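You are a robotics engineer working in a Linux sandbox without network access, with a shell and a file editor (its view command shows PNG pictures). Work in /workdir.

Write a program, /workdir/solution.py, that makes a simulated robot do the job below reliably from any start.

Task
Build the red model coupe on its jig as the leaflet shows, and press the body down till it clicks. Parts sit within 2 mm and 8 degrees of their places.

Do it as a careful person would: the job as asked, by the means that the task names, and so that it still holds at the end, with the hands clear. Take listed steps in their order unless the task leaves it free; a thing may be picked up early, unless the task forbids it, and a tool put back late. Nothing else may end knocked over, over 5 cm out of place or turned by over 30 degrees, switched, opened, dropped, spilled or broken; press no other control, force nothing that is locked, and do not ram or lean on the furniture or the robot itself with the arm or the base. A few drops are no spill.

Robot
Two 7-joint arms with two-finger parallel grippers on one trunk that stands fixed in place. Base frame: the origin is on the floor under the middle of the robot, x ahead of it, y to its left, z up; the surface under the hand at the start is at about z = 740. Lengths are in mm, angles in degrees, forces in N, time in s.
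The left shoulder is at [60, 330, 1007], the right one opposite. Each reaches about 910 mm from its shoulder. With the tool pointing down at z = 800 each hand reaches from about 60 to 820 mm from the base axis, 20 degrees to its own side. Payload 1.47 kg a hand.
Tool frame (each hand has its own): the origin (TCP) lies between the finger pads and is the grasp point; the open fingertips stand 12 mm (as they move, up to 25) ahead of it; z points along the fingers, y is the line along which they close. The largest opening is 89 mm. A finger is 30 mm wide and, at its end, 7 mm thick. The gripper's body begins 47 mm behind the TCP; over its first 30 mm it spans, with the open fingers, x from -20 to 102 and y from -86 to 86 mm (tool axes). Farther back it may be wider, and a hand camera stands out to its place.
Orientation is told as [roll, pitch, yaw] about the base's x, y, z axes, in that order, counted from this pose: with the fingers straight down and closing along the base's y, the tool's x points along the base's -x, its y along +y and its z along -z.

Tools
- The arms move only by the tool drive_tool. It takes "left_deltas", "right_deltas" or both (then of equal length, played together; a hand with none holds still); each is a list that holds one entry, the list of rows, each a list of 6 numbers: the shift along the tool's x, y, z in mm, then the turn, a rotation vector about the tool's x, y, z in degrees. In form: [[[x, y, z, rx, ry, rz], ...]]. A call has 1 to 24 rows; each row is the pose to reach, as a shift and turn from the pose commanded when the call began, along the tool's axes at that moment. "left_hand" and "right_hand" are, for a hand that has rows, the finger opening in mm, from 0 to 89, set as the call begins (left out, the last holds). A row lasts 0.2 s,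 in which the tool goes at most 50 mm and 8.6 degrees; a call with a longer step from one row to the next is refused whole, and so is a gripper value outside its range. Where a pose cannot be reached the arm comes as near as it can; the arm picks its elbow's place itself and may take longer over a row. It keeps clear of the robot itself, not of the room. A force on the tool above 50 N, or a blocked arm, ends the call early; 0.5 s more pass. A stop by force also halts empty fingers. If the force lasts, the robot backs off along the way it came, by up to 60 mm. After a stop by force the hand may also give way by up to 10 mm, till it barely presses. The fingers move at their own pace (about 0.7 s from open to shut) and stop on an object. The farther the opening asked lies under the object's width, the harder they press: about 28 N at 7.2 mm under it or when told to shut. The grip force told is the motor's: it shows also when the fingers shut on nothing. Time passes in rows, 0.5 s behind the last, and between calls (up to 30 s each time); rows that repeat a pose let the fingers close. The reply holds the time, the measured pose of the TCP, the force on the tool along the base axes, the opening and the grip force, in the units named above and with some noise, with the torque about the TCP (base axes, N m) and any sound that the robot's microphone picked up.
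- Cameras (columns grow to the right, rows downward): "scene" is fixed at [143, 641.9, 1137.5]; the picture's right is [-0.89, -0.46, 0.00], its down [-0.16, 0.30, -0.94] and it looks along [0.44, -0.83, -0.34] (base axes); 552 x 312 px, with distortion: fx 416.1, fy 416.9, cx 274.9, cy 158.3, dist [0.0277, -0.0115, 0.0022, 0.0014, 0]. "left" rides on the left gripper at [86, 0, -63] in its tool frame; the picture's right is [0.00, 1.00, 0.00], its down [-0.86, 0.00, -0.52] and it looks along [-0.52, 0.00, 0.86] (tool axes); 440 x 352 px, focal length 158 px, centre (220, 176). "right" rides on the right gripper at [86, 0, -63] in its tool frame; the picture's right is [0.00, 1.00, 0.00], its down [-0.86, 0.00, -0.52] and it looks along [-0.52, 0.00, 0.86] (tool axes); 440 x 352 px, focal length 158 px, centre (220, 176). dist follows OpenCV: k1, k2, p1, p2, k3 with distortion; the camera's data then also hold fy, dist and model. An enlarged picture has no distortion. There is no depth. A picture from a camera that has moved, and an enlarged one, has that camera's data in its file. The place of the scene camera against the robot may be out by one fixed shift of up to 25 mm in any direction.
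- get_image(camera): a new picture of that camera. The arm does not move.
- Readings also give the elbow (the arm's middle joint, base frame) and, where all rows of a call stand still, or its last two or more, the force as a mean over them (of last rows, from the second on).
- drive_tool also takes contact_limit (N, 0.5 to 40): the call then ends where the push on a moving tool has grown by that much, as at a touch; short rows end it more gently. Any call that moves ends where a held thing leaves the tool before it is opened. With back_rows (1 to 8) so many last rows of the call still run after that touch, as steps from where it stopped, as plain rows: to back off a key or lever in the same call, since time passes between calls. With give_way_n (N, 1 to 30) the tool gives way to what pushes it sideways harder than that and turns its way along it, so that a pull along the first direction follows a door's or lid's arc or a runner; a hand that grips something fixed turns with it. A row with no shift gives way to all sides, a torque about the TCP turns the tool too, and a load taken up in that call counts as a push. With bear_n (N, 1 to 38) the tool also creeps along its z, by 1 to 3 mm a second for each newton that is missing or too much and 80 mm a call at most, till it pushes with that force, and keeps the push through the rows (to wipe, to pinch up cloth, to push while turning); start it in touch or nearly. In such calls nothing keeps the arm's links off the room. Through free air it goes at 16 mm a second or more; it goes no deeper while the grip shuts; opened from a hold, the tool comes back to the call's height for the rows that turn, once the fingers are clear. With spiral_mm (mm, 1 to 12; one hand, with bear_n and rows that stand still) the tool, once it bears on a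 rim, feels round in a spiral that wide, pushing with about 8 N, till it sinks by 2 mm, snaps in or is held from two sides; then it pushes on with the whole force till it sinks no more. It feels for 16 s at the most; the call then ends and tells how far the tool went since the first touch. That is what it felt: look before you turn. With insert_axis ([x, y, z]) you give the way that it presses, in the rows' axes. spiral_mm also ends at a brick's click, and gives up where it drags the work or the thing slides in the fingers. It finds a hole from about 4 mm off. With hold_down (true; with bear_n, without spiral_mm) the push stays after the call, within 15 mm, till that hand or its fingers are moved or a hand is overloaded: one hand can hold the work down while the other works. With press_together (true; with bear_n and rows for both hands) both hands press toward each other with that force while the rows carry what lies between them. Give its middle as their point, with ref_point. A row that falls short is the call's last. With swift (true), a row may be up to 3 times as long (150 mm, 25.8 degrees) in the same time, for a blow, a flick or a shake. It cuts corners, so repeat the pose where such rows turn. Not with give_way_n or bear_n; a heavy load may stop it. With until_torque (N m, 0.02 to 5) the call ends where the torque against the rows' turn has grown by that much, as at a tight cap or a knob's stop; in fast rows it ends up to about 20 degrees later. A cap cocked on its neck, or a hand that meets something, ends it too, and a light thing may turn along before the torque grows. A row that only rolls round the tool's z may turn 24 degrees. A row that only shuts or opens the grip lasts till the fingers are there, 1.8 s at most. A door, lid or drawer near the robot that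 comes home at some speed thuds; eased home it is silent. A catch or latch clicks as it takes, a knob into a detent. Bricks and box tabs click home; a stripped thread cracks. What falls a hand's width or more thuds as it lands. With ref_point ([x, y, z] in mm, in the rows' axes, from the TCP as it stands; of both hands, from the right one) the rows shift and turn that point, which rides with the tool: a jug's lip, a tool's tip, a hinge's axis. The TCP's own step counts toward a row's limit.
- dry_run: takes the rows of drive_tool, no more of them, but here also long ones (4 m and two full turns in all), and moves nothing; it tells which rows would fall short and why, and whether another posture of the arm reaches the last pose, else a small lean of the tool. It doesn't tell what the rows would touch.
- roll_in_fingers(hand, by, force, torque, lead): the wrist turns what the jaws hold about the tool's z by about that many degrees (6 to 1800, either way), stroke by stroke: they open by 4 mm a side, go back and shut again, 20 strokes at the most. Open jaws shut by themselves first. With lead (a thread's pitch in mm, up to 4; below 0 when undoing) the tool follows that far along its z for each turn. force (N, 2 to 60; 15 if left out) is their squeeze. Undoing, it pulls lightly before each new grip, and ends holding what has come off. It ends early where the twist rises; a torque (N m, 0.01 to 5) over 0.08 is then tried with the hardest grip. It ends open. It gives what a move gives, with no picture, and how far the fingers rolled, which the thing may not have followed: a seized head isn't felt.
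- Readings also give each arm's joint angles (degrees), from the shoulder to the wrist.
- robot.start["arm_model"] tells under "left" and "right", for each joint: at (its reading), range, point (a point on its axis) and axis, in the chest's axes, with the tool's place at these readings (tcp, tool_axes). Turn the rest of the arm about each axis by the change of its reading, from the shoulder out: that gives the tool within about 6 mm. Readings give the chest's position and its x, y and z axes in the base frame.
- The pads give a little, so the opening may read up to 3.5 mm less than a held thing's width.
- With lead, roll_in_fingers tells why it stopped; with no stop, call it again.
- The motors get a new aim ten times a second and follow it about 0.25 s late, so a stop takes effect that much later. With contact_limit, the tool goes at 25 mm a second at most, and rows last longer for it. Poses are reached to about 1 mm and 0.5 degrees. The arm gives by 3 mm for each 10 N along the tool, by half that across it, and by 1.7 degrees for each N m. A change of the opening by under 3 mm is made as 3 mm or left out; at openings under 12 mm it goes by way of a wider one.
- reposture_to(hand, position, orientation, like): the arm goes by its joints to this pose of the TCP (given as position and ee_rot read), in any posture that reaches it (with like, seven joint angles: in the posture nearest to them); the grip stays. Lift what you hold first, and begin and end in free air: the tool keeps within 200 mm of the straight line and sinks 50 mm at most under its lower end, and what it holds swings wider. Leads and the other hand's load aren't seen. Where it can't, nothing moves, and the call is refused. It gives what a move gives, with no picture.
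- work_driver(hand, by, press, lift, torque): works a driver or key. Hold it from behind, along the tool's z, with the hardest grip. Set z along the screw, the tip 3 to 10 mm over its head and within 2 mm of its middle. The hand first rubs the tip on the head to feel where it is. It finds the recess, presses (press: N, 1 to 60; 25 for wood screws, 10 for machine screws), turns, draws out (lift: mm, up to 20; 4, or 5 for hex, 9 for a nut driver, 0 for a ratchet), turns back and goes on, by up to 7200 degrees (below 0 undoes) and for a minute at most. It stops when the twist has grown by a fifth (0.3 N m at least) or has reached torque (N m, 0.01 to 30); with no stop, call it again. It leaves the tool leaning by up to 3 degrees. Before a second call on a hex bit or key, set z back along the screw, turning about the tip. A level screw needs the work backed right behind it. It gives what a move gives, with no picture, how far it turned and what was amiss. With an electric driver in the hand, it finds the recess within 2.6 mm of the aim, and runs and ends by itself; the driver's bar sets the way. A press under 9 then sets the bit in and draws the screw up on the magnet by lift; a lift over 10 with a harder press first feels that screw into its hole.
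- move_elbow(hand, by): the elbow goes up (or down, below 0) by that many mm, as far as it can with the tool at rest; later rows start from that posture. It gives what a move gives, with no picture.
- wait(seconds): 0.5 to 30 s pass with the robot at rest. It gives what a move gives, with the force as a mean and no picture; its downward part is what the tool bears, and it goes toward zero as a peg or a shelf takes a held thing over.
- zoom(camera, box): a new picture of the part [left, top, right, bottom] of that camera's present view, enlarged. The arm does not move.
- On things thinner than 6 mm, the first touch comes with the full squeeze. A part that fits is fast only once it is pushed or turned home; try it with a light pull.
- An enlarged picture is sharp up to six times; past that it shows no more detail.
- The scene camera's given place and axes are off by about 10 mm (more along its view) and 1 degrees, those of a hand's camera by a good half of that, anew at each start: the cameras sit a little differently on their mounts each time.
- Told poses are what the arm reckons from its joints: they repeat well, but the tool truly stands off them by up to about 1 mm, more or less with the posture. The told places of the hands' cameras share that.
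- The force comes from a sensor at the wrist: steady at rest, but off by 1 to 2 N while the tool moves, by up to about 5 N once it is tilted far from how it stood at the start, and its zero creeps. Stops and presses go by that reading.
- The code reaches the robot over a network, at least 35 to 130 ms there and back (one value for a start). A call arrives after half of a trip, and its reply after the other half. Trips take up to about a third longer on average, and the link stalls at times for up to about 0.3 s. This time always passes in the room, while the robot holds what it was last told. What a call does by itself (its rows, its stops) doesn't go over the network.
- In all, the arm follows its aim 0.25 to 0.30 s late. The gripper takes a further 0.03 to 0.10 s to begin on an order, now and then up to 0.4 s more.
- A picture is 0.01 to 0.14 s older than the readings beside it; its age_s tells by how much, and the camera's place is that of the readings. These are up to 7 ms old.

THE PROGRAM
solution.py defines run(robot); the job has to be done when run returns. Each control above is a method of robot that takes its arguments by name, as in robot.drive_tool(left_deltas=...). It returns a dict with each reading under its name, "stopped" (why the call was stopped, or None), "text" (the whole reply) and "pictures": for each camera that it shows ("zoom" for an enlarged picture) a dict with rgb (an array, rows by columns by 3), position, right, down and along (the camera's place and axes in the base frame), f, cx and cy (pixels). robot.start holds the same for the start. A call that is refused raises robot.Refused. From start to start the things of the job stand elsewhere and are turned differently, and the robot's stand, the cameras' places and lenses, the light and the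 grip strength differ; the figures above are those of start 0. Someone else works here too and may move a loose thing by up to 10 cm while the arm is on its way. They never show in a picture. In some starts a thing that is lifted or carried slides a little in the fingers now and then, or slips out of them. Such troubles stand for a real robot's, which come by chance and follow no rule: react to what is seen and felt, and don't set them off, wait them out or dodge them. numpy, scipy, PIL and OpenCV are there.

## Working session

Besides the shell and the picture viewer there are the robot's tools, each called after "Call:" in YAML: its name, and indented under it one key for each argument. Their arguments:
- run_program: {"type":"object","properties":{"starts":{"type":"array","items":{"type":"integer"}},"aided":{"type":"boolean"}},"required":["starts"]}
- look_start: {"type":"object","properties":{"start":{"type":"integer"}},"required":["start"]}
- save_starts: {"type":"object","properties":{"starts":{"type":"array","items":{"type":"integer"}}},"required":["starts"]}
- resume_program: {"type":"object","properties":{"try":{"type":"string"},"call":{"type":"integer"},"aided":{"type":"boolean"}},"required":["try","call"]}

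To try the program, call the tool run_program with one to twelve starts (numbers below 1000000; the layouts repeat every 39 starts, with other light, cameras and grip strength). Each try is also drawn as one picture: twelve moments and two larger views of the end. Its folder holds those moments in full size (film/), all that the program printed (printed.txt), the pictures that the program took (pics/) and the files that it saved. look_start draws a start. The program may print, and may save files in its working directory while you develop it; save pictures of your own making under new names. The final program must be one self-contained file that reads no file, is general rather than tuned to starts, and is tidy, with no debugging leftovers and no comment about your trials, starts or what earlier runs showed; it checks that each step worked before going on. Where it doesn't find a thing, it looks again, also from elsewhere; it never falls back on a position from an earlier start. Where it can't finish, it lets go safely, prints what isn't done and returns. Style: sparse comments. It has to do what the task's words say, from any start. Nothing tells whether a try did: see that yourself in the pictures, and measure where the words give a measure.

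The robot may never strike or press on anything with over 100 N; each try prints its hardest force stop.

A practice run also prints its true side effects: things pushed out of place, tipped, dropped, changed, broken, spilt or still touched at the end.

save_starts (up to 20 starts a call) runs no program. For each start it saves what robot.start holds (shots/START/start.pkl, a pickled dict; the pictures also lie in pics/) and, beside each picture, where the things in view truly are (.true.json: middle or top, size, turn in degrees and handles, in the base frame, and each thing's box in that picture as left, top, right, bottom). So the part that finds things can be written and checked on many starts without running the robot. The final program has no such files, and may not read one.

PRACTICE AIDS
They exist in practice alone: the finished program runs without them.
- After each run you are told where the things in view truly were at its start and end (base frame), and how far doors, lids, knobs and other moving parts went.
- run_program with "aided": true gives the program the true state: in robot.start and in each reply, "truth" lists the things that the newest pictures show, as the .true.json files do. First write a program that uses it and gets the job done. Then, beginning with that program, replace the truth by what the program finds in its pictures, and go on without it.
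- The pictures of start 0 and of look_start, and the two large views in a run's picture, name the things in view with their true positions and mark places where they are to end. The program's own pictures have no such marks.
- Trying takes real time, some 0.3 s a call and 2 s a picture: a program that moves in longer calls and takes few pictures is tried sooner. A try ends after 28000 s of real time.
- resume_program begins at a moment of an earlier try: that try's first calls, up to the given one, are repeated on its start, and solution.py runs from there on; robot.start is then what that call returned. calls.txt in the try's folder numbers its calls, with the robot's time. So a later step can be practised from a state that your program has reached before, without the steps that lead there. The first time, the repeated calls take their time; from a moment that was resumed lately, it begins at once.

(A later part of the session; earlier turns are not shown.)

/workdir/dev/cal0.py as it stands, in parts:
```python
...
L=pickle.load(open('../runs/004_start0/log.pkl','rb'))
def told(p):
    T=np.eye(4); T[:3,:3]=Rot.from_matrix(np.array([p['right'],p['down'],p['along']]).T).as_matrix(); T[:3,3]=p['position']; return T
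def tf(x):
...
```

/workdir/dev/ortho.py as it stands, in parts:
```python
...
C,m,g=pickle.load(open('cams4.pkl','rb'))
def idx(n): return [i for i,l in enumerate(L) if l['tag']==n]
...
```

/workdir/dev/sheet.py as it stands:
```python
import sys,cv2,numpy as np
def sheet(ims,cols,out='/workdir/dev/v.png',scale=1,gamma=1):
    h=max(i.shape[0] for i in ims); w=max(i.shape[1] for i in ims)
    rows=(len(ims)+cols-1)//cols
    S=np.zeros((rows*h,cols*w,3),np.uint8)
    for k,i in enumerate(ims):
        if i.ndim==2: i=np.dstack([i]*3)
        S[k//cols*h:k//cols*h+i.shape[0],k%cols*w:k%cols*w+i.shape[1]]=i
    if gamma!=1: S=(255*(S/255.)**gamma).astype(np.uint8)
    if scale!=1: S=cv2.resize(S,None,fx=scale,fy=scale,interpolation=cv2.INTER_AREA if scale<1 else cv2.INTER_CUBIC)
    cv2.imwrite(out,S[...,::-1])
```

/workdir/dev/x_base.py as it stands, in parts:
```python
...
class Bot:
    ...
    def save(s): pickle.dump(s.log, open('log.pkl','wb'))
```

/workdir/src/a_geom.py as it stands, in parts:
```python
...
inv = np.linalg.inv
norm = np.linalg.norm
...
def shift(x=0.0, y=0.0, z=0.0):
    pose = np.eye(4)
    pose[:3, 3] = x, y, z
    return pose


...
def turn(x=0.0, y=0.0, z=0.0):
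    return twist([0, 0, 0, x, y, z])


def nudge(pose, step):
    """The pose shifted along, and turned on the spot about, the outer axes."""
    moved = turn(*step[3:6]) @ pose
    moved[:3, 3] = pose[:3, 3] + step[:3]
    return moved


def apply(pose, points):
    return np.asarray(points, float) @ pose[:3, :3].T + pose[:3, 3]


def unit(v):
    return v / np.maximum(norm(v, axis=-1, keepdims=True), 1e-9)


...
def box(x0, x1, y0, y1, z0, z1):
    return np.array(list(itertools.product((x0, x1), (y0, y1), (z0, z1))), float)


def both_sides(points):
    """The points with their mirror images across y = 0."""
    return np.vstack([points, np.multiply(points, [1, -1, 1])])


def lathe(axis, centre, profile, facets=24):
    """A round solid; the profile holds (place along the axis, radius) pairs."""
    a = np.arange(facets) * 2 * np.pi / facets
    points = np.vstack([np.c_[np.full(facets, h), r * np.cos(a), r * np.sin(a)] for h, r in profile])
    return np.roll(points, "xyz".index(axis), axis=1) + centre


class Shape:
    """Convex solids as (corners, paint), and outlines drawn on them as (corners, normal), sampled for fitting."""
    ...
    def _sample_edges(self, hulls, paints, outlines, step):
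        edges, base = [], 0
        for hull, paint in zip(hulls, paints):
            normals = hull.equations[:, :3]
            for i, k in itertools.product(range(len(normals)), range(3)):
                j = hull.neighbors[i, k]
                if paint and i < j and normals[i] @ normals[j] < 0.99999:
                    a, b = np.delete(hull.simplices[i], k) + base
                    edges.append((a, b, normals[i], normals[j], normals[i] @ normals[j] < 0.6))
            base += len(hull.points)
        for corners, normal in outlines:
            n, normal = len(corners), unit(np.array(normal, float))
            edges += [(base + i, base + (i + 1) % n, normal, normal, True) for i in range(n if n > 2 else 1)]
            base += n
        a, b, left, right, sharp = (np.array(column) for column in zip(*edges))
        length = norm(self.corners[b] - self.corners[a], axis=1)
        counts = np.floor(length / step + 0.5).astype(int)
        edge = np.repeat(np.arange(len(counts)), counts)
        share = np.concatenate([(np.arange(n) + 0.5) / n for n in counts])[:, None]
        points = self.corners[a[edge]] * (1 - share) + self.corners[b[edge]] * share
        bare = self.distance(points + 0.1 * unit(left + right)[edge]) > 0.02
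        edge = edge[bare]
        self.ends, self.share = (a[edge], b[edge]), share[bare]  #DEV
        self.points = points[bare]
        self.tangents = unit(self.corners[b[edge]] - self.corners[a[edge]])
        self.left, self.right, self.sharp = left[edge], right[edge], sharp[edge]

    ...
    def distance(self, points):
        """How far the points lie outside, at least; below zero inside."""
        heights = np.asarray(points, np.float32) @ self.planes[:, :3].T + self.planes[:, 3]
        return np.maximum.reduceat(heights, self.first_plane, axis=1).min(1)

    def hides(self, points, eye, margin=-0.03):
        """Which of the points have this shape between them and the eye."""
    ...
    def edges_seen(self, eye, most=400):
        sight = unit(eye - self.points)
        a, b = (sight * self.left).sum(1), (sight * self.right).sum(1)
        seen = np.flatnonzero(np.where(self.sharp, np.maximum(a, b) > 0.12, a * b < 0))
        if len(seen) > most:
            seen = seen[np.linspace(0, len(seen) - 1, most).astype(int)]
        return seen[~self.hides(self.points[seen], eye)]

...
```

View /workdir/dev/v.png

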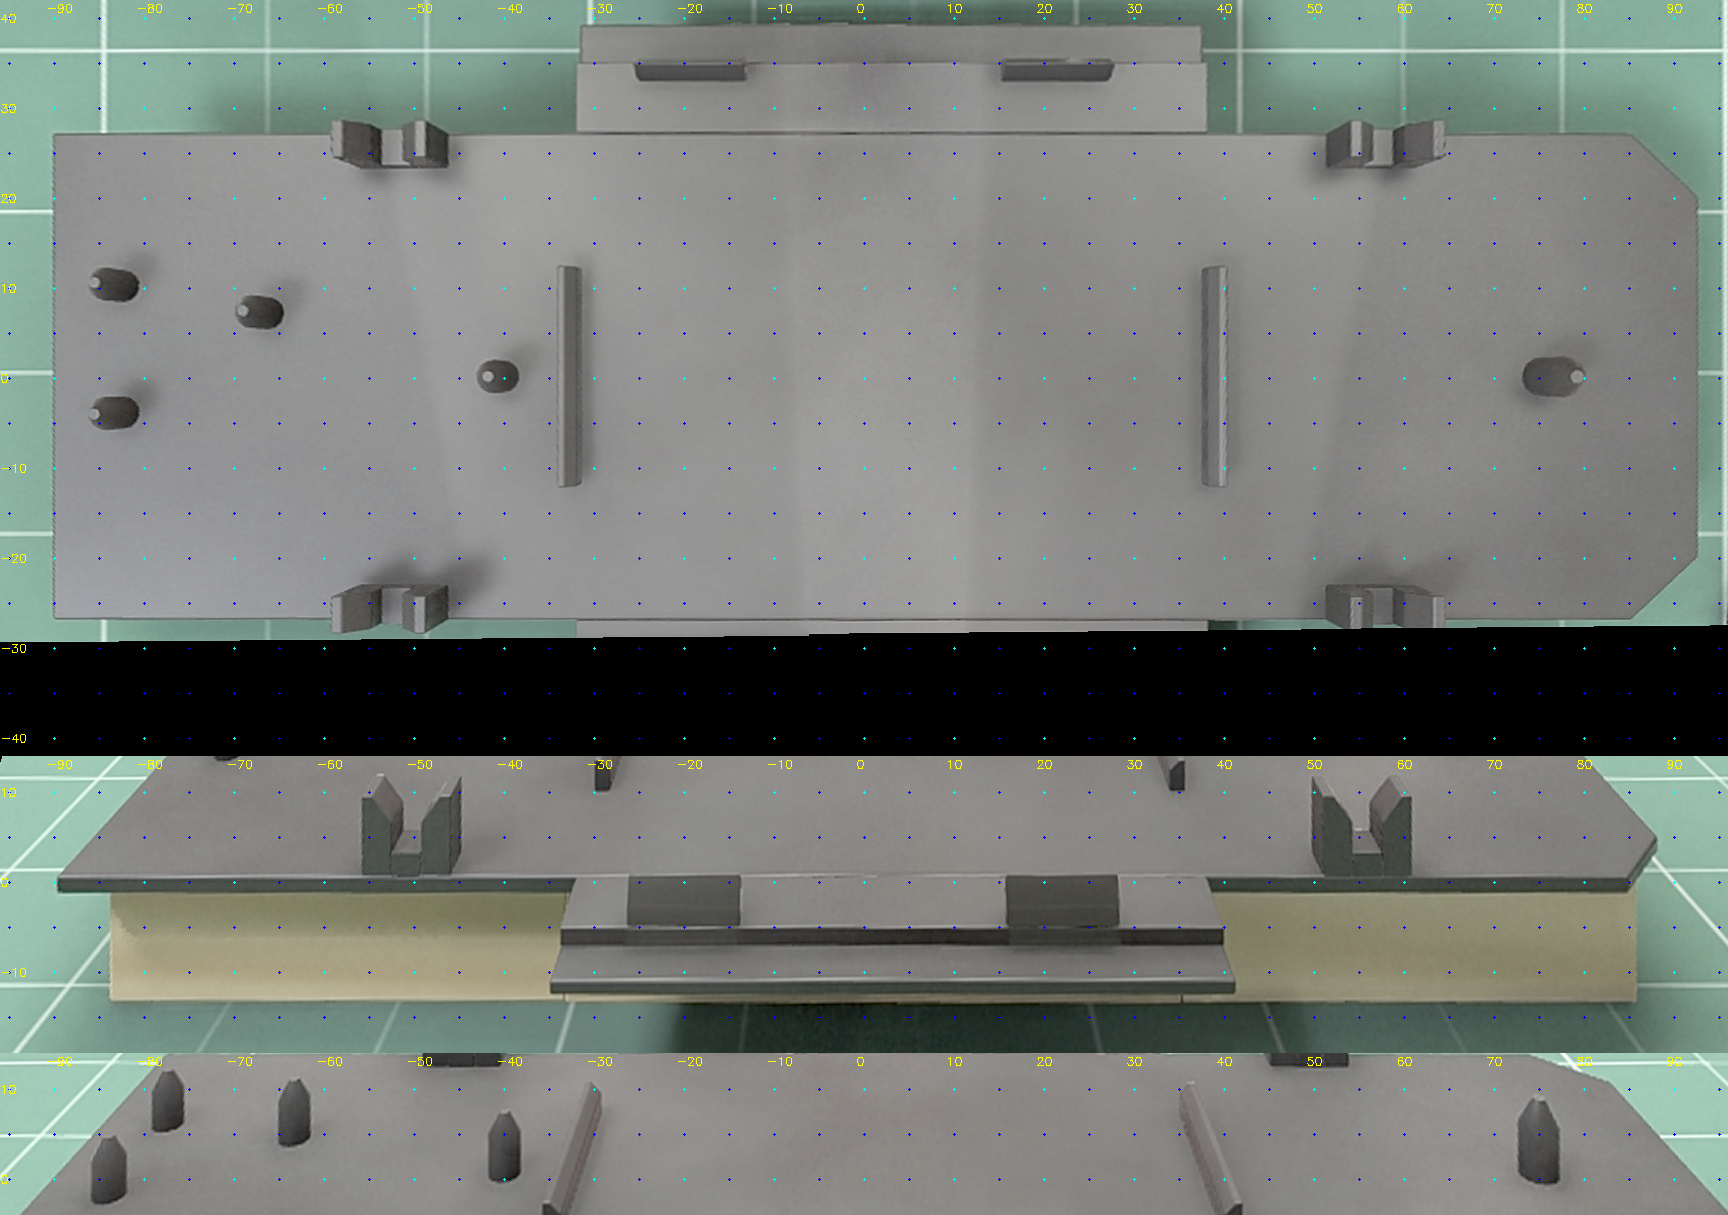

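```bash
cd /workdir/src; cat > c_fit.py <<'EOF'
from a_geom import *  #DEV

# ---------------------------------------------------------------- fitting shapes to pictures


def sample(image, pixels):
    pixels = np.asarray(pixels, np.float32)
    flat = pixels.reshape(len(pixels), -1, 2)
    values = cv2.remap(image, flat, None, cv2.INTER_LINEAR, borderMode=cv2.BORDER_REPLICATE)
    return values.reshape(pixels.shape[:-1] + image.shape[2:])


class View:
    """A picture, its camera's pose, and the (shape, pose) pairs known to stand in the way."""

    def __init__(self, picture, mount):
        self.rgb = np.ascontiguousarray(picture["rgb"], np.uint8)
        self.focal = picture["f"]
        self.centre = np.array([picture["cx"], picture["cy"]]) - 0.5
        self.size = np.array(self.rgb.shape[1::-1])
        self.told = shift(*picture["position"])
        self.told[:3, :3] = Rotation.from_matrix(np.c_[picture["right"], picture["down"], picture["along"]]).as_matrix()
        self.pose = self.told @ mount
        self.tone = np.log(cv2.GaussianBlur(self.rgb.astype(np.float32), (0, 0), 0.8) + 20)
        self.blockers = []

    @property
    def eye(self):
        return self.pose[:3, 3]

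    def pixels(self, camera_points):
        return self.centre + self.focal * camera_points[..., :2] / np.maximum(camera_points[..., 2:], 1)

    def project(self, points):
        return self.pixels(apply(inv(self.pose), points))

    def rays(self, pixels):
        flat = (np.asarray(pixels, float) - self.centre) / self.focal
        return flat @ self.pose[:3, :2].T + self.pose[:3, 2]

    def on_level(self, pixels, z):
        rays = self.rays(pixels)
        return self.eye + rays * (z - self.eye[2]) / np.minimum(rays[..., 2:], -1e-3)

    def shows(self, points, border=4):
        pixels = self.project(points)
        seen = ((pixels > border) & (pixels < self.size - 1 - border)).all(1)
        for shape, pose in self.blockers:
            if seen.any():
                local = inv(pose)
                ends, eye = apply(local, points[seen]), apply(local, self.eye)
                if norm(np.cross(unit(ends - eye), shape.middle - eye), axis=1).min() < shape.radius:
                    seen[seen] = ~shape.hides(ends, eye)
        return seen


class Edges:
    """The edges that a shape shows from a pose, each paired with the likeliest edge of the picture near it."""

    def __init__(self, shape, view, pose, reach, most=400):
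        index = shape.edges_seen(apply(inv(pose), view.eye), most)
        self.expected = len(index)
        self.index = index[view.shows(apply(pose, shape.points[index]))]
        self.points = shape.points[self.index]
        self.view = view
        in_camera = inv(view.pose) @ pose
        pixels = view.pixels(apply(in_camera, self.points))
        along = view.pixels(apply(in_camera, self.points + shape.tangents[self.index])) - pixels
        self.scale = view.focal / max(apply(in_camera, shape.middle)[2], 40)
        self.length = np.minimum(norm(along, axis=1) / self.scale, 1)
        along = unit(along)
        self.across = along[:, ::-1] * [1, -1]
        self.offset, self.strength = self._search(pixels, along, max(int(reach * self.scale), 2) + 1)
        self.found = pixels + self.across * self.offset[:, None]

    def _search(self, pixels, along, steps):
        if not len(pixels):
            return np.zeros(0), np.zeros(0)
        offsets = np.arange(-steps - 1, steps + 2)
        line = pixels[:, None] + self.across[:, None] * offsets[:, None]
        strip = sample(self.view.tone, line[:, :, None] + along[:, None, None] * np.array([-2.0, 0, 2.0])[:, None])
        mean = strip.mean(2)
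        rise = norm(mean[:, 2:] - mean[:, :-2], axis=2) / 2
        sideways = norm(strip[:, 1:-1, 2] - strip[:, 1:-1, 0], axis=2) / 4
        clean = np.maximum(rise - 1.5 * sideways - 0.006, 0)[:, 1:-1]
        before, here, after = rise[:, :-2], rise[:, 1:-1], rise[:, 2:]
        strength = clean / (clean + 0.04) * ((here >= before) & (here > after))
        best = (strength * np.exp(-(offsets[2:-2] / steps) ** 2)).argmax(1)
        at = np.arange(len(best)), best
        fine = (after[at] - before[at]) / np.maximum(2 * (2 * here[at] - before[at] - after[at]), 1e-6)
        return offsets[2:-2][best] + np.clip(fine, -0.5, 0.5), strength[at]

    def misses(self, pose):
        return ((self.view.project(apply(pose, self.points)) - self.found) * self.across).sum(1)

    def weights(self, misses, spread):
        return self.length * self.strength / (1 + (misses / spread) ** 2) ** 2


def adjust(layout, slack, reaches, start=None, most=400):
    """Finds the numbers for which layout(numbers), a list of (shape, view, pose), best covers the pictures' edges.

    slack is how far each number is thought to lie from zero; reaches are the search widths of the rounds."""
    slack = np.asarray(slack, float)
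    numbers = np.zeros(len(slack)) if start is None else np.array(start, float)
    for reach in reaches:
        items = layout(numbers)
        varied = [layout(numbers + step) for step in 0.01 * np.eye(len(slack))]
        terms = []
        for i, (shape, view, pose) in enumerate(items):
            edges = Edges(shape, view, pose, reach, most)
            misses = edges.misses(pose)
            slopes = np.array([edges.misses(other[i][2]) - misses for other in varied]).T / 0.01
            terms.append((edges, misses, slopes))
        change = np.zeros(len(slack))
        for share in (0.9, 0.6, 0.4, 0.3):
            matrix, vector = np.diag(slack ** -2.0), -numbers / slack ** 2
            for edges, misses, slopes in terms:
                spread = max(share * reach * edges.scale, 1.0)
                weighted = slopes.T * edges.weights(misses + slopes @ change, spread) / (1 + 0.3 * spread ** 2)
                matrix, vector = matrix + weighted @ slopes, vector - weighted @ misses
            change = np.linalg.solve(matrix, vector)
        numbers = numbers + change
    return numbers


def about_middle(shape, pose, step):
    return nudge(pose @ shift(*shape.middle), step) @ shift(*-shape.middle)


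def refine(shape, views, pose, reaches=(3, 2, 1.2, 0.7, 0.5), slack=(5, 5, 5, 10, 10, 10), most=400):
    def layout(step):
        moved = about_middle(shape, pose, step)
        return [(shape, view, moved) for view in views]
    return about_middle(shape, pose, adjust(layout, slack, reaches, most=most))


def edge_support(shape, views, pose):
    """From 0 to 1: how much of the shape's visible outline lies on edges of the pictures."""
    got = due = 0.0
    for view in views:
        edges = Edges(shape, view, pose, 0.6)
        got += edges.weights(edges.offset, max(0.6 * edges.scale, 2.0)).sum()
        due += max(edges.length.sum(), 0.15 * edges.expected)
    return got / max(due, 1)
EOF
cd ../dev; cat > shapefit.py <<'EOF'
from ortho import *
from c_fit import *
def view(i):
    v=View(L[i]['pic'],np.eye(4)); v.pose=C[i]; v.id=i; return v
class NS(dict):
    __getattr__=dict.__getitem__
def shapefit(make,par,views,pose,reaches=(2,1.5,1,.8,.6,.5,.4,.4),slack=(2,2,.01,.01,.01,2),ps=1.0,step=.7,quiet=False):
    names=list(par); p0=np.array([par[k] for k in names],float); n=len(p0)
    x=np.zeros(n+6); sl=np.r_[np.full(n,ps),slack]
    def parts(x):
        r=make(NS(zip(names,p0+x[:n]))); return r if isinstance(r,tuple) else (r,[])
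    def corners(x):
        s,o=parts(x); return np.vstack([np.array(c,float) for c,_ in list(s)+list(o)])
    for reach in reaches:
        sh=Shape(*parts(x),step=step)
        def world(x):
            c=corners(x); return apply(nudge(pose,x[n:]),c[sh.ends[0]]*(1-sh.share)+c[sh.ends[1]]*sh.share)
        W=[world(x)]+[world(x+d) for d in .01*np.eye(n+6)]
        terms=[]
        for v in views:
            e=Edges(sh,v,nudge(pose,x[n:]),reach,3000)
            M=np.array([((v.project(w[e.index])-e.found)*e.across).sum(1) for w in W])
            terms.append((e,M[0],(M[1:]-M[0]).T/.01))
        ch=np.zeros(n+6)
        for share in(.9,.6,.4,.3):
            A=np.diag(sl**-2.);b=-x/sl**2
            for e,mi,J in terms:
                sp=max(share*reach*e.scale,1); w=J.T*e.weights(mi+J@ch,sp)/(1+.3*sp**2); A=A+w@J; b=b-w@mi
            ch=np.linalg.solve(A,b)
        x=x+ch
    sh=Shape(*parts(x),step=step); T=nudge(pose,x[n:])
    if not quiet:
        print(', '.join(f'{k}={v:.2f}' for k,v in zip(names,p0+x[:n])))
        print('  pose',T[:3,3].round(2),Rotation.from_matrix(T[:3,:3]).as_euler('xyz',degrees=True).round(2),'support',round(edge_support(sh,views,T),2))
    return sh,T
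def overlay(v,items,gamma=.6,s=1,flip=True):
    im=(255*(v.rgb/255.)**gamma).astype('u1'); im=cv2.resize(im,None,fx=s,fy=s,interpolation=cv2.INTER_CUBIC)
    for sh,T in items:
        e=Edges(sh,v,T,.6,3000); px=(v.project(apply(T,e.points))+.5)*s-.5
        ok=e.weights(e.offset,max(.6*e.scale,2))/np.maximum(e.length,1e-3)>.2
        for q,o in zip(px,ok): im[int(round(q[1])):int(round(q[1]))+1+(s>1.4),int(round(q[0])):int(round(q[0]))+1+(s>1.4)]=(0,255,255) if o else (255,0,255)
    return np.ascontiguousarray(im[::-1,::-1]) if flip else im
def peg(x,y,z,h=6.5,r=1.7,cone=2.4,tip=.5): return lathe('z',(x,y,z),[(-.3,r),(h-cone,r),(h,tip)],12)
EOF
cat > m1.py <<'EOF'
from shapefit import *
def pan(p):
    S=[(both_sides([(x,y,z) for x,y in((-90,p.w),(p.c,p.w),(p.f,p.fw)) for z in(-p.t,0)]),'k'),
       (box(p.s0,p.s1,-p.sw,p.sw,-p.t,0.0),'k'),(box(p.s0,p.s1,-p.lw,p.lw,p.l0,p.l1),'k'),
       (box(p.r0-2,p.r0,-p.rw,p.rw,-.5,p.rh),'k'),(box(p.r1,p.r1+2,-p.rw,p.rw,-.5,p.rh),'k')]
    for x,y in((p.x1,p.y1),(p.x2,p.y2),(p.x3,p.y3),(p.x4,p.y4)): S.append((peg(x,y,0,p.ph,p.pr,p.pc,p.pt),'k'))
    S.append((peg(p.x5,p.y5,0,p.qh,p.qr,p.qc,p.qt),'k'))
    for a in(p.a0,p.a1):
        for sy in(1,-1):
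            for sx in(1,-1):
                S.append(([(a+sx*x,sy*y,z) for x,z in((p.g,-.5),(p.g,p.gz),(p.m,p.mz),(p.o,p.mz),(p.o,-.5)) for y in(p.c0,p.c1)],'k'))
            S.append((box(a-2,a+2,sy*p.c0,sy*p.c1,-.5,p.bed),'k'))
    for a in(p.t0,p.t1):
        for sy in(1,-1): S.append(([(a+x,sy*y,z) for x in(-p.tl,p.tl) for y,z in((p.ti,-.5),(p.ti,p.th),(p.to,p.tz),(p.to,-.5))],'k'))
    S.append((box(p.j0,p.j1,-p.jw,p.jw,p.jz,-1),'w'))
    return S
ims=[]
def do(n,make,par,T,show,**k):
    print(n); V=[view(i) for i in idx(n)]
    sh,T=shapefit(make,par,V,T,**k)
    ims.extend(overlay(view(i),[(sh,T)]) for i in show); return T
if __name__=='__main__':
  do('pan',pan,dict(w=27,c=85,f=92.4,fw=20,t=1.6,s0=-32,s1=38,sw=35,lw=39.5,l0=-5,l1=-3.5,r0=-31.4,r1=37.6,rw=12,rh=3,x1=-82.2,y1=10,x2=-82.2,y2=-4,x3=-66.2,y3=7,x4=-40,y4=0,x5=75,y5=0,ph=7.2,pr=1.8,pc=2.5,pt=.6,qh=9,qr=2.2,qc=3,qt=.8,a0=-50.5,a1=55.5,g=1.7,gz=5,m=4.3,mz=9,o=5,c0=23,c1=26.5,bed=2.4,t0=-19,t1=21,tl=6,ti=33,th=5,to=35,tz=2,j0=-85,j1=87,jw=22,jz=-17.8),shift(580.2,-95,767.8)@turn(z=-90),(7,9,13,97),slack=(2,2,2,.01,.01,2),reaches=(1.5,1,.8,.6,.5,.4,.4))
  def plenum(p): return [(box(-p.l,p.l,-p.w,p.w,0,p.h),'g')]+[(box(-p.sl,p.sl,y-p.sw,y+p.sw,p.h-1,p.h+p.sh),'r') for y in(-p.sy,0,p.sy)]
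  do('plenum',plenum,dict(l=15,w=5,h=8.5,sl=12,sw=.45,sy=2.3,sh=.3),shift(684,-211,750)@turn(z=11),(31,35,243,309))
  def engine(p): return [(box(-p.l,p.l,-p.w,p.w,p.z0,p.z1),'g'),(box(p.f0,p.f1,-p.fw,p.fw,0,p.z0+.5),'g'),(box(p.b0,p.b1,-p.fw,p.fw,0,p.z0+.5),'g')]+[(box(-p.cl,p.cl,s*(p.w-1),s*p.cw,p.c0,p.c1),'r') for s in(1,-1)]+[(lathe('x',(0,0,p.pz),[(p.l-1,p.pr),(p.px,p.pr)]),'k')]+[(peg(x,s*p.py,p.z1,p.ph,p.r),'g') for x in(p.x0,p.x1) for s in(1,-1)]
  do('engine',engine,dict(l=18,w=18,z0=7,z1=14.5,f0=5,f1=18,b0=-18,b1=-1,fw=12,cl=15,cw=20.5,c0=9,c1=14,pz=10,pr=3,px=19,py=10,ph=5,r=1.5,x0=-9,x1=9),shift(678.5,172,750)@turn(z=-169),(79,83,221,341))
  def sil(p): return [(box(-p.l,p.l,-p.w,p.w,0,p.h),'g')]+[(lathe('x',(0,s*y,p.pz),[(-p.l+1,p.pr),(p.px,p.pr)],12),'s') for s in(1,-1) for y in(p.y0,p.y1)]
  do('silencer',sil,dict(l=4.7,w=21,h=11.7,pz=4.5,pr=1.5,px=-6.3,y0=8,y1=16),shift(604.7,148.7,750)@turn(z=117),(73,77,215,337))
  def axle(p): return [(lathe('y',(0,0,0),[(-30,p.r),(30,p.r)],12),'s')]+[(lathe('y',(0,0,0),[(s*p.y0,p.R0),(s*p.y1,p.R),(s*p.y2,p.R),(s*p.y3,p.R0)],32),'k') for s in(1,-1)],[(lathe('y',(0,0,0),[(s*p.y3,p.rim)]),(0,s,0)) for s in(1,-1)]
  do('axle',axle,dict(r=1.4,y0=28.5,y1=30,y2=37,y3=38.5,R=13,R0=11.8,rim=8.7),shift(577,79,763)@turn(z=-108),(67,71,141,333),slack=(2,2,2,1,.01,2))
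  sheet(ims,4)
EOF
time python3 m1.py
```

```text
pan
w=27.04, c=84.81, f=92.41, fw=19.99, t=1.57, s0=-31.98, s1=37.97, sw=34.75, lw=39.40, l0=-3.14, l1=-2.00, r0=-30.63, r1=37.24, rw=11.91, rh=3.59, x1=-82.05, y1=10.06, x2=-82.05, y2=-3.95, x3=-66.06, y3=7.05, x4=-40.06, y4=0.04, x5=75.00, y5=0.05, ph=6.97, pr=1.69, pc=2.69, pt=0.49, qh=8.63, qr=2.08, qc=3.28, qt=0.60, a0=-51.03, a1=56.02, g=1.76, gz=6.32, m=3.95, mz=8.89, o=4.88, c0=23.09, c1=26.91, bed=2.65, t0=-18.96, t1=20.97, tl=5.93, ti=32.87, th=7.74, to=34.73, tz=1.59, j0=-86.95, j1=86.80, jw=21.99, jz=-17.67
  pose [580.15 -95.   767.82] [-0.000e+00 -1.000e-02 -8.999e+01] support 0.56
plenum
l=15.07, w=5.58, h=8.98, sl=12.04, sw=0.43, sy=2.40, sh=0.09
  pose [ 684.22 -211.99  750.  ] [ 0.   -0.   10.93] support 0.69
engine
l=17.83, w=18.88, z0=7.74, z1=14.51, f0=5.00, f1=18.25, b0=-18.38, b1=-1.17, fw=12.92, cl=15.45, cw=19.44, c0=6.40, c1=12.35, pz=9.26, pr=2.31, px=18.31, py=8.99, ph=5.61, r=1.48, x0=-8.58, x1=9.43
  pose [678.38 171.53 750.  ] [   0.      0.   -168.99] support 0.54
silencer
l=5.57, w=21.04, h=11.97, pz=5.50, pr=1.37, px=-5.60, y0=7.98, y1=17.30
  pose [605.19 147.08 750.01] [ -0.    -0.   117.27] support 0.71
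axle
r=0.41, y0=28.54, y1=29.92, y2=37.08, y3=38.51, R=12.99, R0=11.74, rim=8.84
  pose [577.71  77.47 762.93] [ 9.0000e-02 -2.7000e-01 -1.0809e+02] support 0.75
real	0m10.350s
user	0m18.397s
sys	0m0.648s
```

View /workdir/dev/v.png

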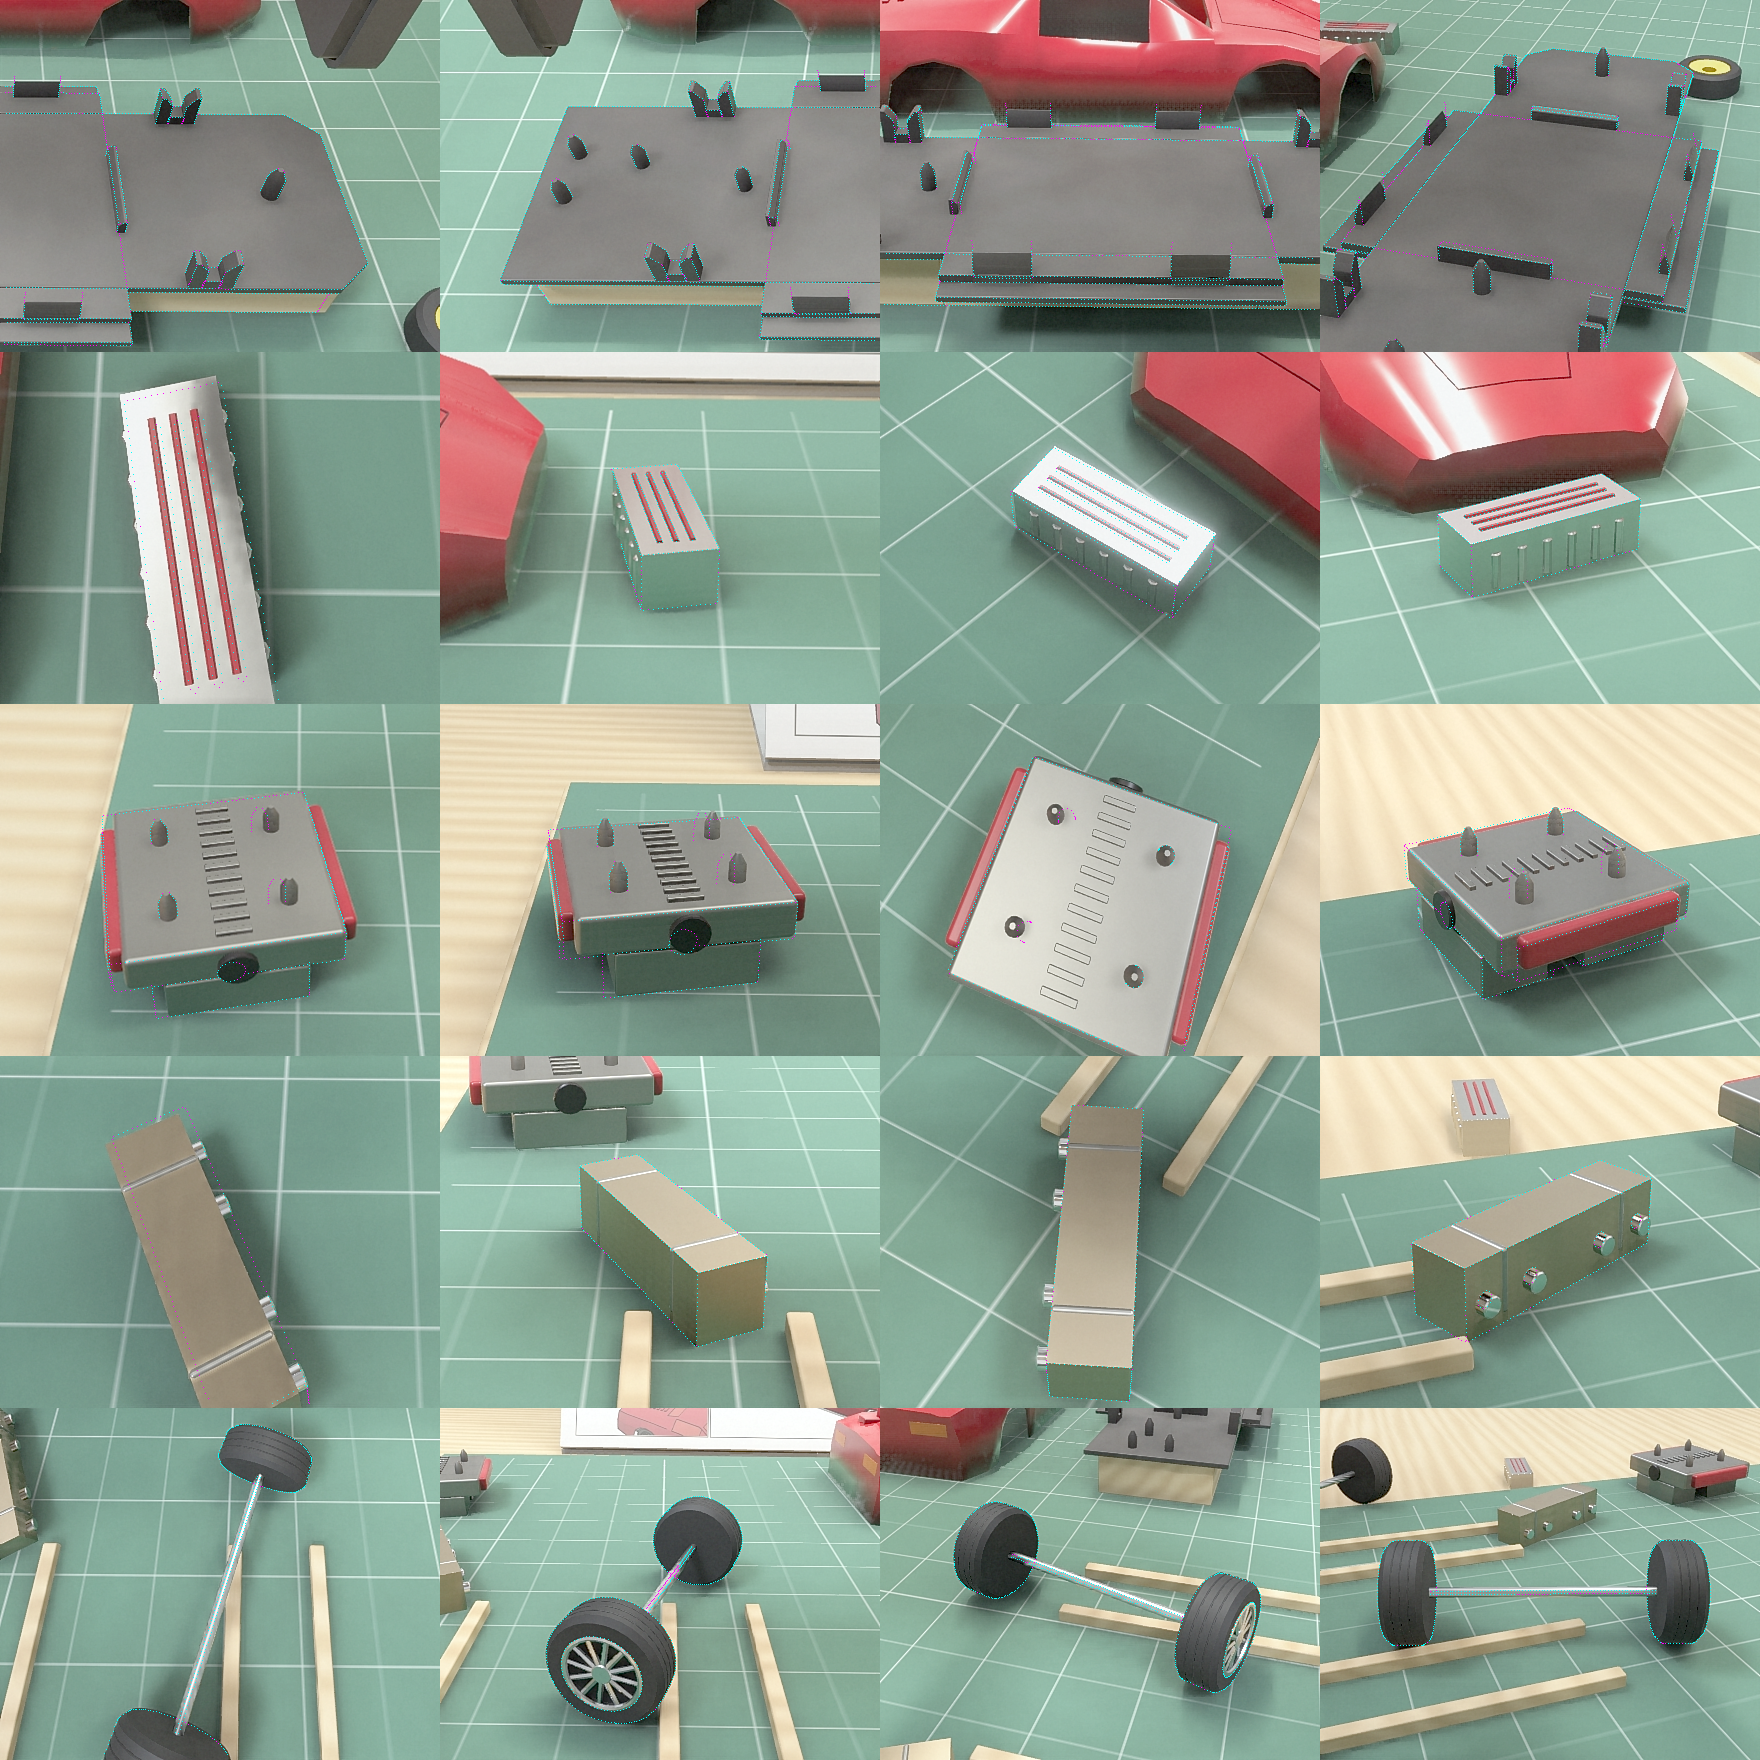

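```bash
cd /workdir/dev; python3 - <<'EOF'
import re
p='/workdir/src/a_geom.py'; s=open(p).read()
s=s.replace("""        bare = self.distance(points + 0.1 * unit(left + right)[edge]) > 0.02
""","""        probes = (left + right, left - right / 2, right - left / 2)
        bare = np.all([self.distance(points + 0.12 * probe[edge]) > 0.02 for probe in probes], axis=0)
""")
open(p,'w').write(s)
EOF
cat >> shapefit.py <<'EOF'
ims=[]
def do(n,make,par,T,show,V=None,slack=(2,2,.01,.01,.01,2),**k):
    print(n); V=V or [view(i) for i in idx(n)]
    r=make(NS(par)); sh=Shape(*(r if isinstance(r,tuple) else (r,[])))
    T=refine(sh,V,T,(3,3,2,2,1),slack)
    sh,T=shapefit(make,par,V,T,quiet=True,slack=slack,**k)
    for rep in range(2):
        for v in V:
            T2=refine(sh,[v],T,(1.5,1,.6,.4),(.3,.3,.3,.001,.001,.001)); v.pose=T@inv(T2)@v.pose
        sh,T=shapefit(make,par,V,T,slack=slack,quiet=rep==0,**k)
    ims.extend(overlay(v,[(sh,T)]) for v in V if v.id in show); return T
EOF
cat > m2.py <<'EOF'
from shapefit import *
R=(1.2,1,.8,.6,.5,.4,.4)
def plenum(p): return [(box(-p.l,p.l,-p.w,p.w,0,p.h),'g')]+[(box(-p.sl,p.sl,y-p.sw,y+p.sw,p.h-1,p.h+p.sh),'r') for y in(-p.sy,0,p.sy)]
do('plenum',plenum,dict(l=15,w=5.5,h=9,sl=12,sw=.45,sy=2.4,sh=.2),shift(684,-212,750)@turn(z=11),(),reaches=R)
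def engine(p): return [(box(-p.l,p.l,-p.w,p.w,p.z0,p.z1),'g'),(box(p.f0,p.f1,-p.fw,p.fw,0,p.z0+.5),'g'),(box(p.b0,p.b1,-p.fw,p.fw,0,p.z0+.5),'g')]+[(box(-p.cl,p.cl,s*(p.w-1),s*p.cw,p.c0,p.c1),'r') for s in(1,-1)]+[(lathe('x',(0,0,p.pz),[(p.l-1,p.pr),(p.px,p.pr)]),'k')]+[(peg(x,s*p.py,p.z1,p.ph,p.r),'g') for x in(p.x0,p.x1) for s in(1,-1)]
do('engine',engine,dict(l=18,w=18,z0=7.5,z1=14.5,f0=7,f1=18,b0=-18,b1=-2,fw=12,cl=15.5,cw=20.5,c0=8,c1=13,pz=10,pr=3,px=19,py=10,ph=5.6,r=1.5,x0=-9,x1=9),shift(678.3,170.7,750)@turn(z=-169),(79,83,221,341),reaches=R)
def sil(p): return [(box(-p.l,p.l,-p.w,p.w,0,p.h),'g')]+[(lathe('x',(0,s*y,p.pz),[(-p.l+1,p.pr),(p.px,p.pr)],12),'s') for s in(1,-1) for y in(p.y0,p.y1)]
do('silencer',sil,dict(l=5.5,w=21,h=12,pz=5,pr=1.5,px=-7,y0=8.5,y1=17),shift(605,147,750)@turn(z=117),(73,337),reaches=R)
def spare(p): return [(lathe('z',(0,0,0),[(0,p.R0),(p.z0,p.R),(p.z1,p.R),(p.h,p.R1)],32),'k')],[(lathe('z',(0,0,0),[(p.h,r)]),(0,0,1)) for r in(p.hub,p.hole)]
do('spare',spare,dict(R0=10,R=11,R1=10,z0=1,z1=7,h=8,hub=7,hole=2.4),shift(550,-211,750),(37,41),reaches=R,slack=(2,2,.01,.01,.01,.01))
def dash(p): return [(box(-p.l,p.l,-p.w,p.w,0,p.h),'r'),([(p.bx0,p.by0,p.h-.2),(p.bx0,p.by1,p.h-.2),(p.bx1,p.by0,p.h-.2),(p.bx1,p.by1,p.h-.2),(p.tx0,p.ty0,p.th),(p.tx0,p.ty1,p.th),(p.tx1,p.ty0,p.th),(p.tx1,p.ty1,p.th)],'r'),(apply(shift(p.wx,p.wy,p.wz)@turn(y=p.wa*10),lathe('x',(0,0,0),[(-.3,p.wr),(.3,p.wr)])),'k')]
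do('dash',dash,dict(l=5.5,w=29,h=8,bx0=-5.5,bx1=3,by0=7,by1=23,tx0=-6,tx1=0,ty0=8,ty1=22,th=12,wx=-9,wy=15,wz=8,wr=6.8,wa=2),shift(560,-355,750)@turn(z=106)@shift(3.5),(55,59,197,325))
def wing(p): return [([(x,y,z) for x,z in((p.x0,p.z0),(p.x0,p.z0-p.t0),(p.x1,p.z1),(p.x1,p.z1-p.t1)) for y in(-33.2,33.2)],'k')]+[(box(p.e0,p.e1,s*p.y0,s*p.y1,p.ez0,p.ez1),'k') for s in(1,-1)]+[(box(-p.fl,p.fl,s*p.f0,s*p.f1,0,8.8),'k') for s in(1,-1)]
do('wing',wing,dict(x0=-7.5,x1=7.5,z0=10.5,z1=9.5,t0=1.5,t1=1.5,e0=-8.5,e1=8.5,y0=33,y1=34,ez0=5,ez1=13,fl=4.3,f0=11.5,f1=20),shift(542,-425,740)@turn(z=-150),(61,137,203,329))
def tub(p):
    side=lambda s:[(x,s*y,z) for x,z in((-p.l,0),(-p.l,p.h0),(p.l,p.h1),(p.l,0)) for y in(p.w,p.wi)]
    S=[(box(-p.l,p.l,-p.w,p.w,0,p.f),'r'),(side(1),'r'),(side(-1),'r'),(box(-p.l,p.bi,-p.w,p.w,0,p.h0),'r'),(box(p.sx,p.l,-p.w,p.w,0,p.sh),'r'),(box(p.t0,p.sx+1,-p.tw,p.tw,0.5,p.th),'r')]
    S+=[(peg(x,y,p.sh,p.ph,p.pr),'r') for x,y in((p.px0,p.py0),(p.px1,p.py1))]
    return S
T=shift(694,-399,759)@turn(z=27)
par=dict(l=34,w=32.5,wi=31,h0=20,h1=11,f=1.5,bi=-32.5,sx=20,sh=11,t0=-28,tw=3,th=7,ph=5.5,pr=1.5,px0=27,px1=27,py0=12,py1=-22)
sh=Shape(tub(NS(par))); V=[view(i) for i in idx('tub')]
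T=max((refine(sh,V,nudge(T,[0,0,0,a,b,0])@shift(0,0,-10),(6,4,3,2,1)) for a,b in((11,0),(8,8),(8,-8))),key=lambda T:edge_support(sh,V,T))
T=do('tub',tub,par,T,(43,47,185,317),slack=(2,2,2,2,2,2))
np.save('tubT.npy',T)
sheet(ims,4)
EOF
time python3 m2.py
```

```text
plenum
l=15.07, w=5.58, h=8.99, sl=12.05, sw=0.44, sy=2.40, sh=0.08
  pose [ 684.22 -211.99  749.98] [ 0.   -0.   10.94] support 0.69
engine
l=17.86, w=17.90, z0=7.85, z1=14.53, f0=6.16, f1=18.27, b0=-18.30, b1=-1.21, fw=11.97, cl=14.57, cw=20.35, c0=9.28, c1=13.78, pz=10.93, pr=3.21, px=19.58, py=10.01, ph=5.54, r=1.47, x0=-8.65, x1=9.37
  pose [678.53 170.55 750.04] [ 3.0000e-02  1.0000e-02 -1.6897e+02] support 0.71
silencer
l=5.56, w=21.05, h=11.95, pz=4.88, pr=1.56, px=-7.40, y0=8.05, y1=17.60
  pose [605.19 147.08 750.01] [ -0.     0.   117.28] support 0.76
spare
R0=10.18, R=11.00, R1=10.61, z0=1.07, z1=7.72, h=8.08, hub=7.05, hole=2.46
  pose [ 550.18 -211.04  750.01] [-0.  0. -0.] support 0.83
dash
l=6.06, w=29.01, h=8.90, bx0=-7.85, bx1=1.26, by0=8.55, by1=23.56, tx0=-7.45, tx1=-0.39, ty0=8.75, ty1=23.27, th=12.25, wx=-9.01, wy=14.48, wz=6.51, wr=6.45, wa=1.75
  pose [ 559.19 -352.14  750.04] [-1.0000e-02 -0.0000e+00  1.0613e+02] support 0.71
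wing
x0=-7.90, x1=7.35, z0=10.69, z1=8.27, t0=1.51, t1=0.01, e0=-8.78, e1=7.84, y0=33.11, y1=34.08, ez0=4.13, ez1=12.71, fl=5.71, f0=11.62, f1=20.32
  pose [ 541.17 -425.93  740.02] [ 1.0000e-02  0.0000e+00 -1.4995e+02] support 0.75
tub
l=33.91, w=32.25, wi=30.60, h0=19.83, h1=9.83, f=1.50, bi=-31.96, sx=18.15, sh=9.71, t0=-27.96, tw=3.22, th=6.24, ph=5.89, pr=-0.16, px0=26.47, px1=26.48, py0=13.02, py1=-22.10
  pose [ 693.96 -396.99  748.8 ] [10.06 -5.25 27.23] support 0.76
real	0m15.312s
user	0m17.658s
sys	0m0.654s
```

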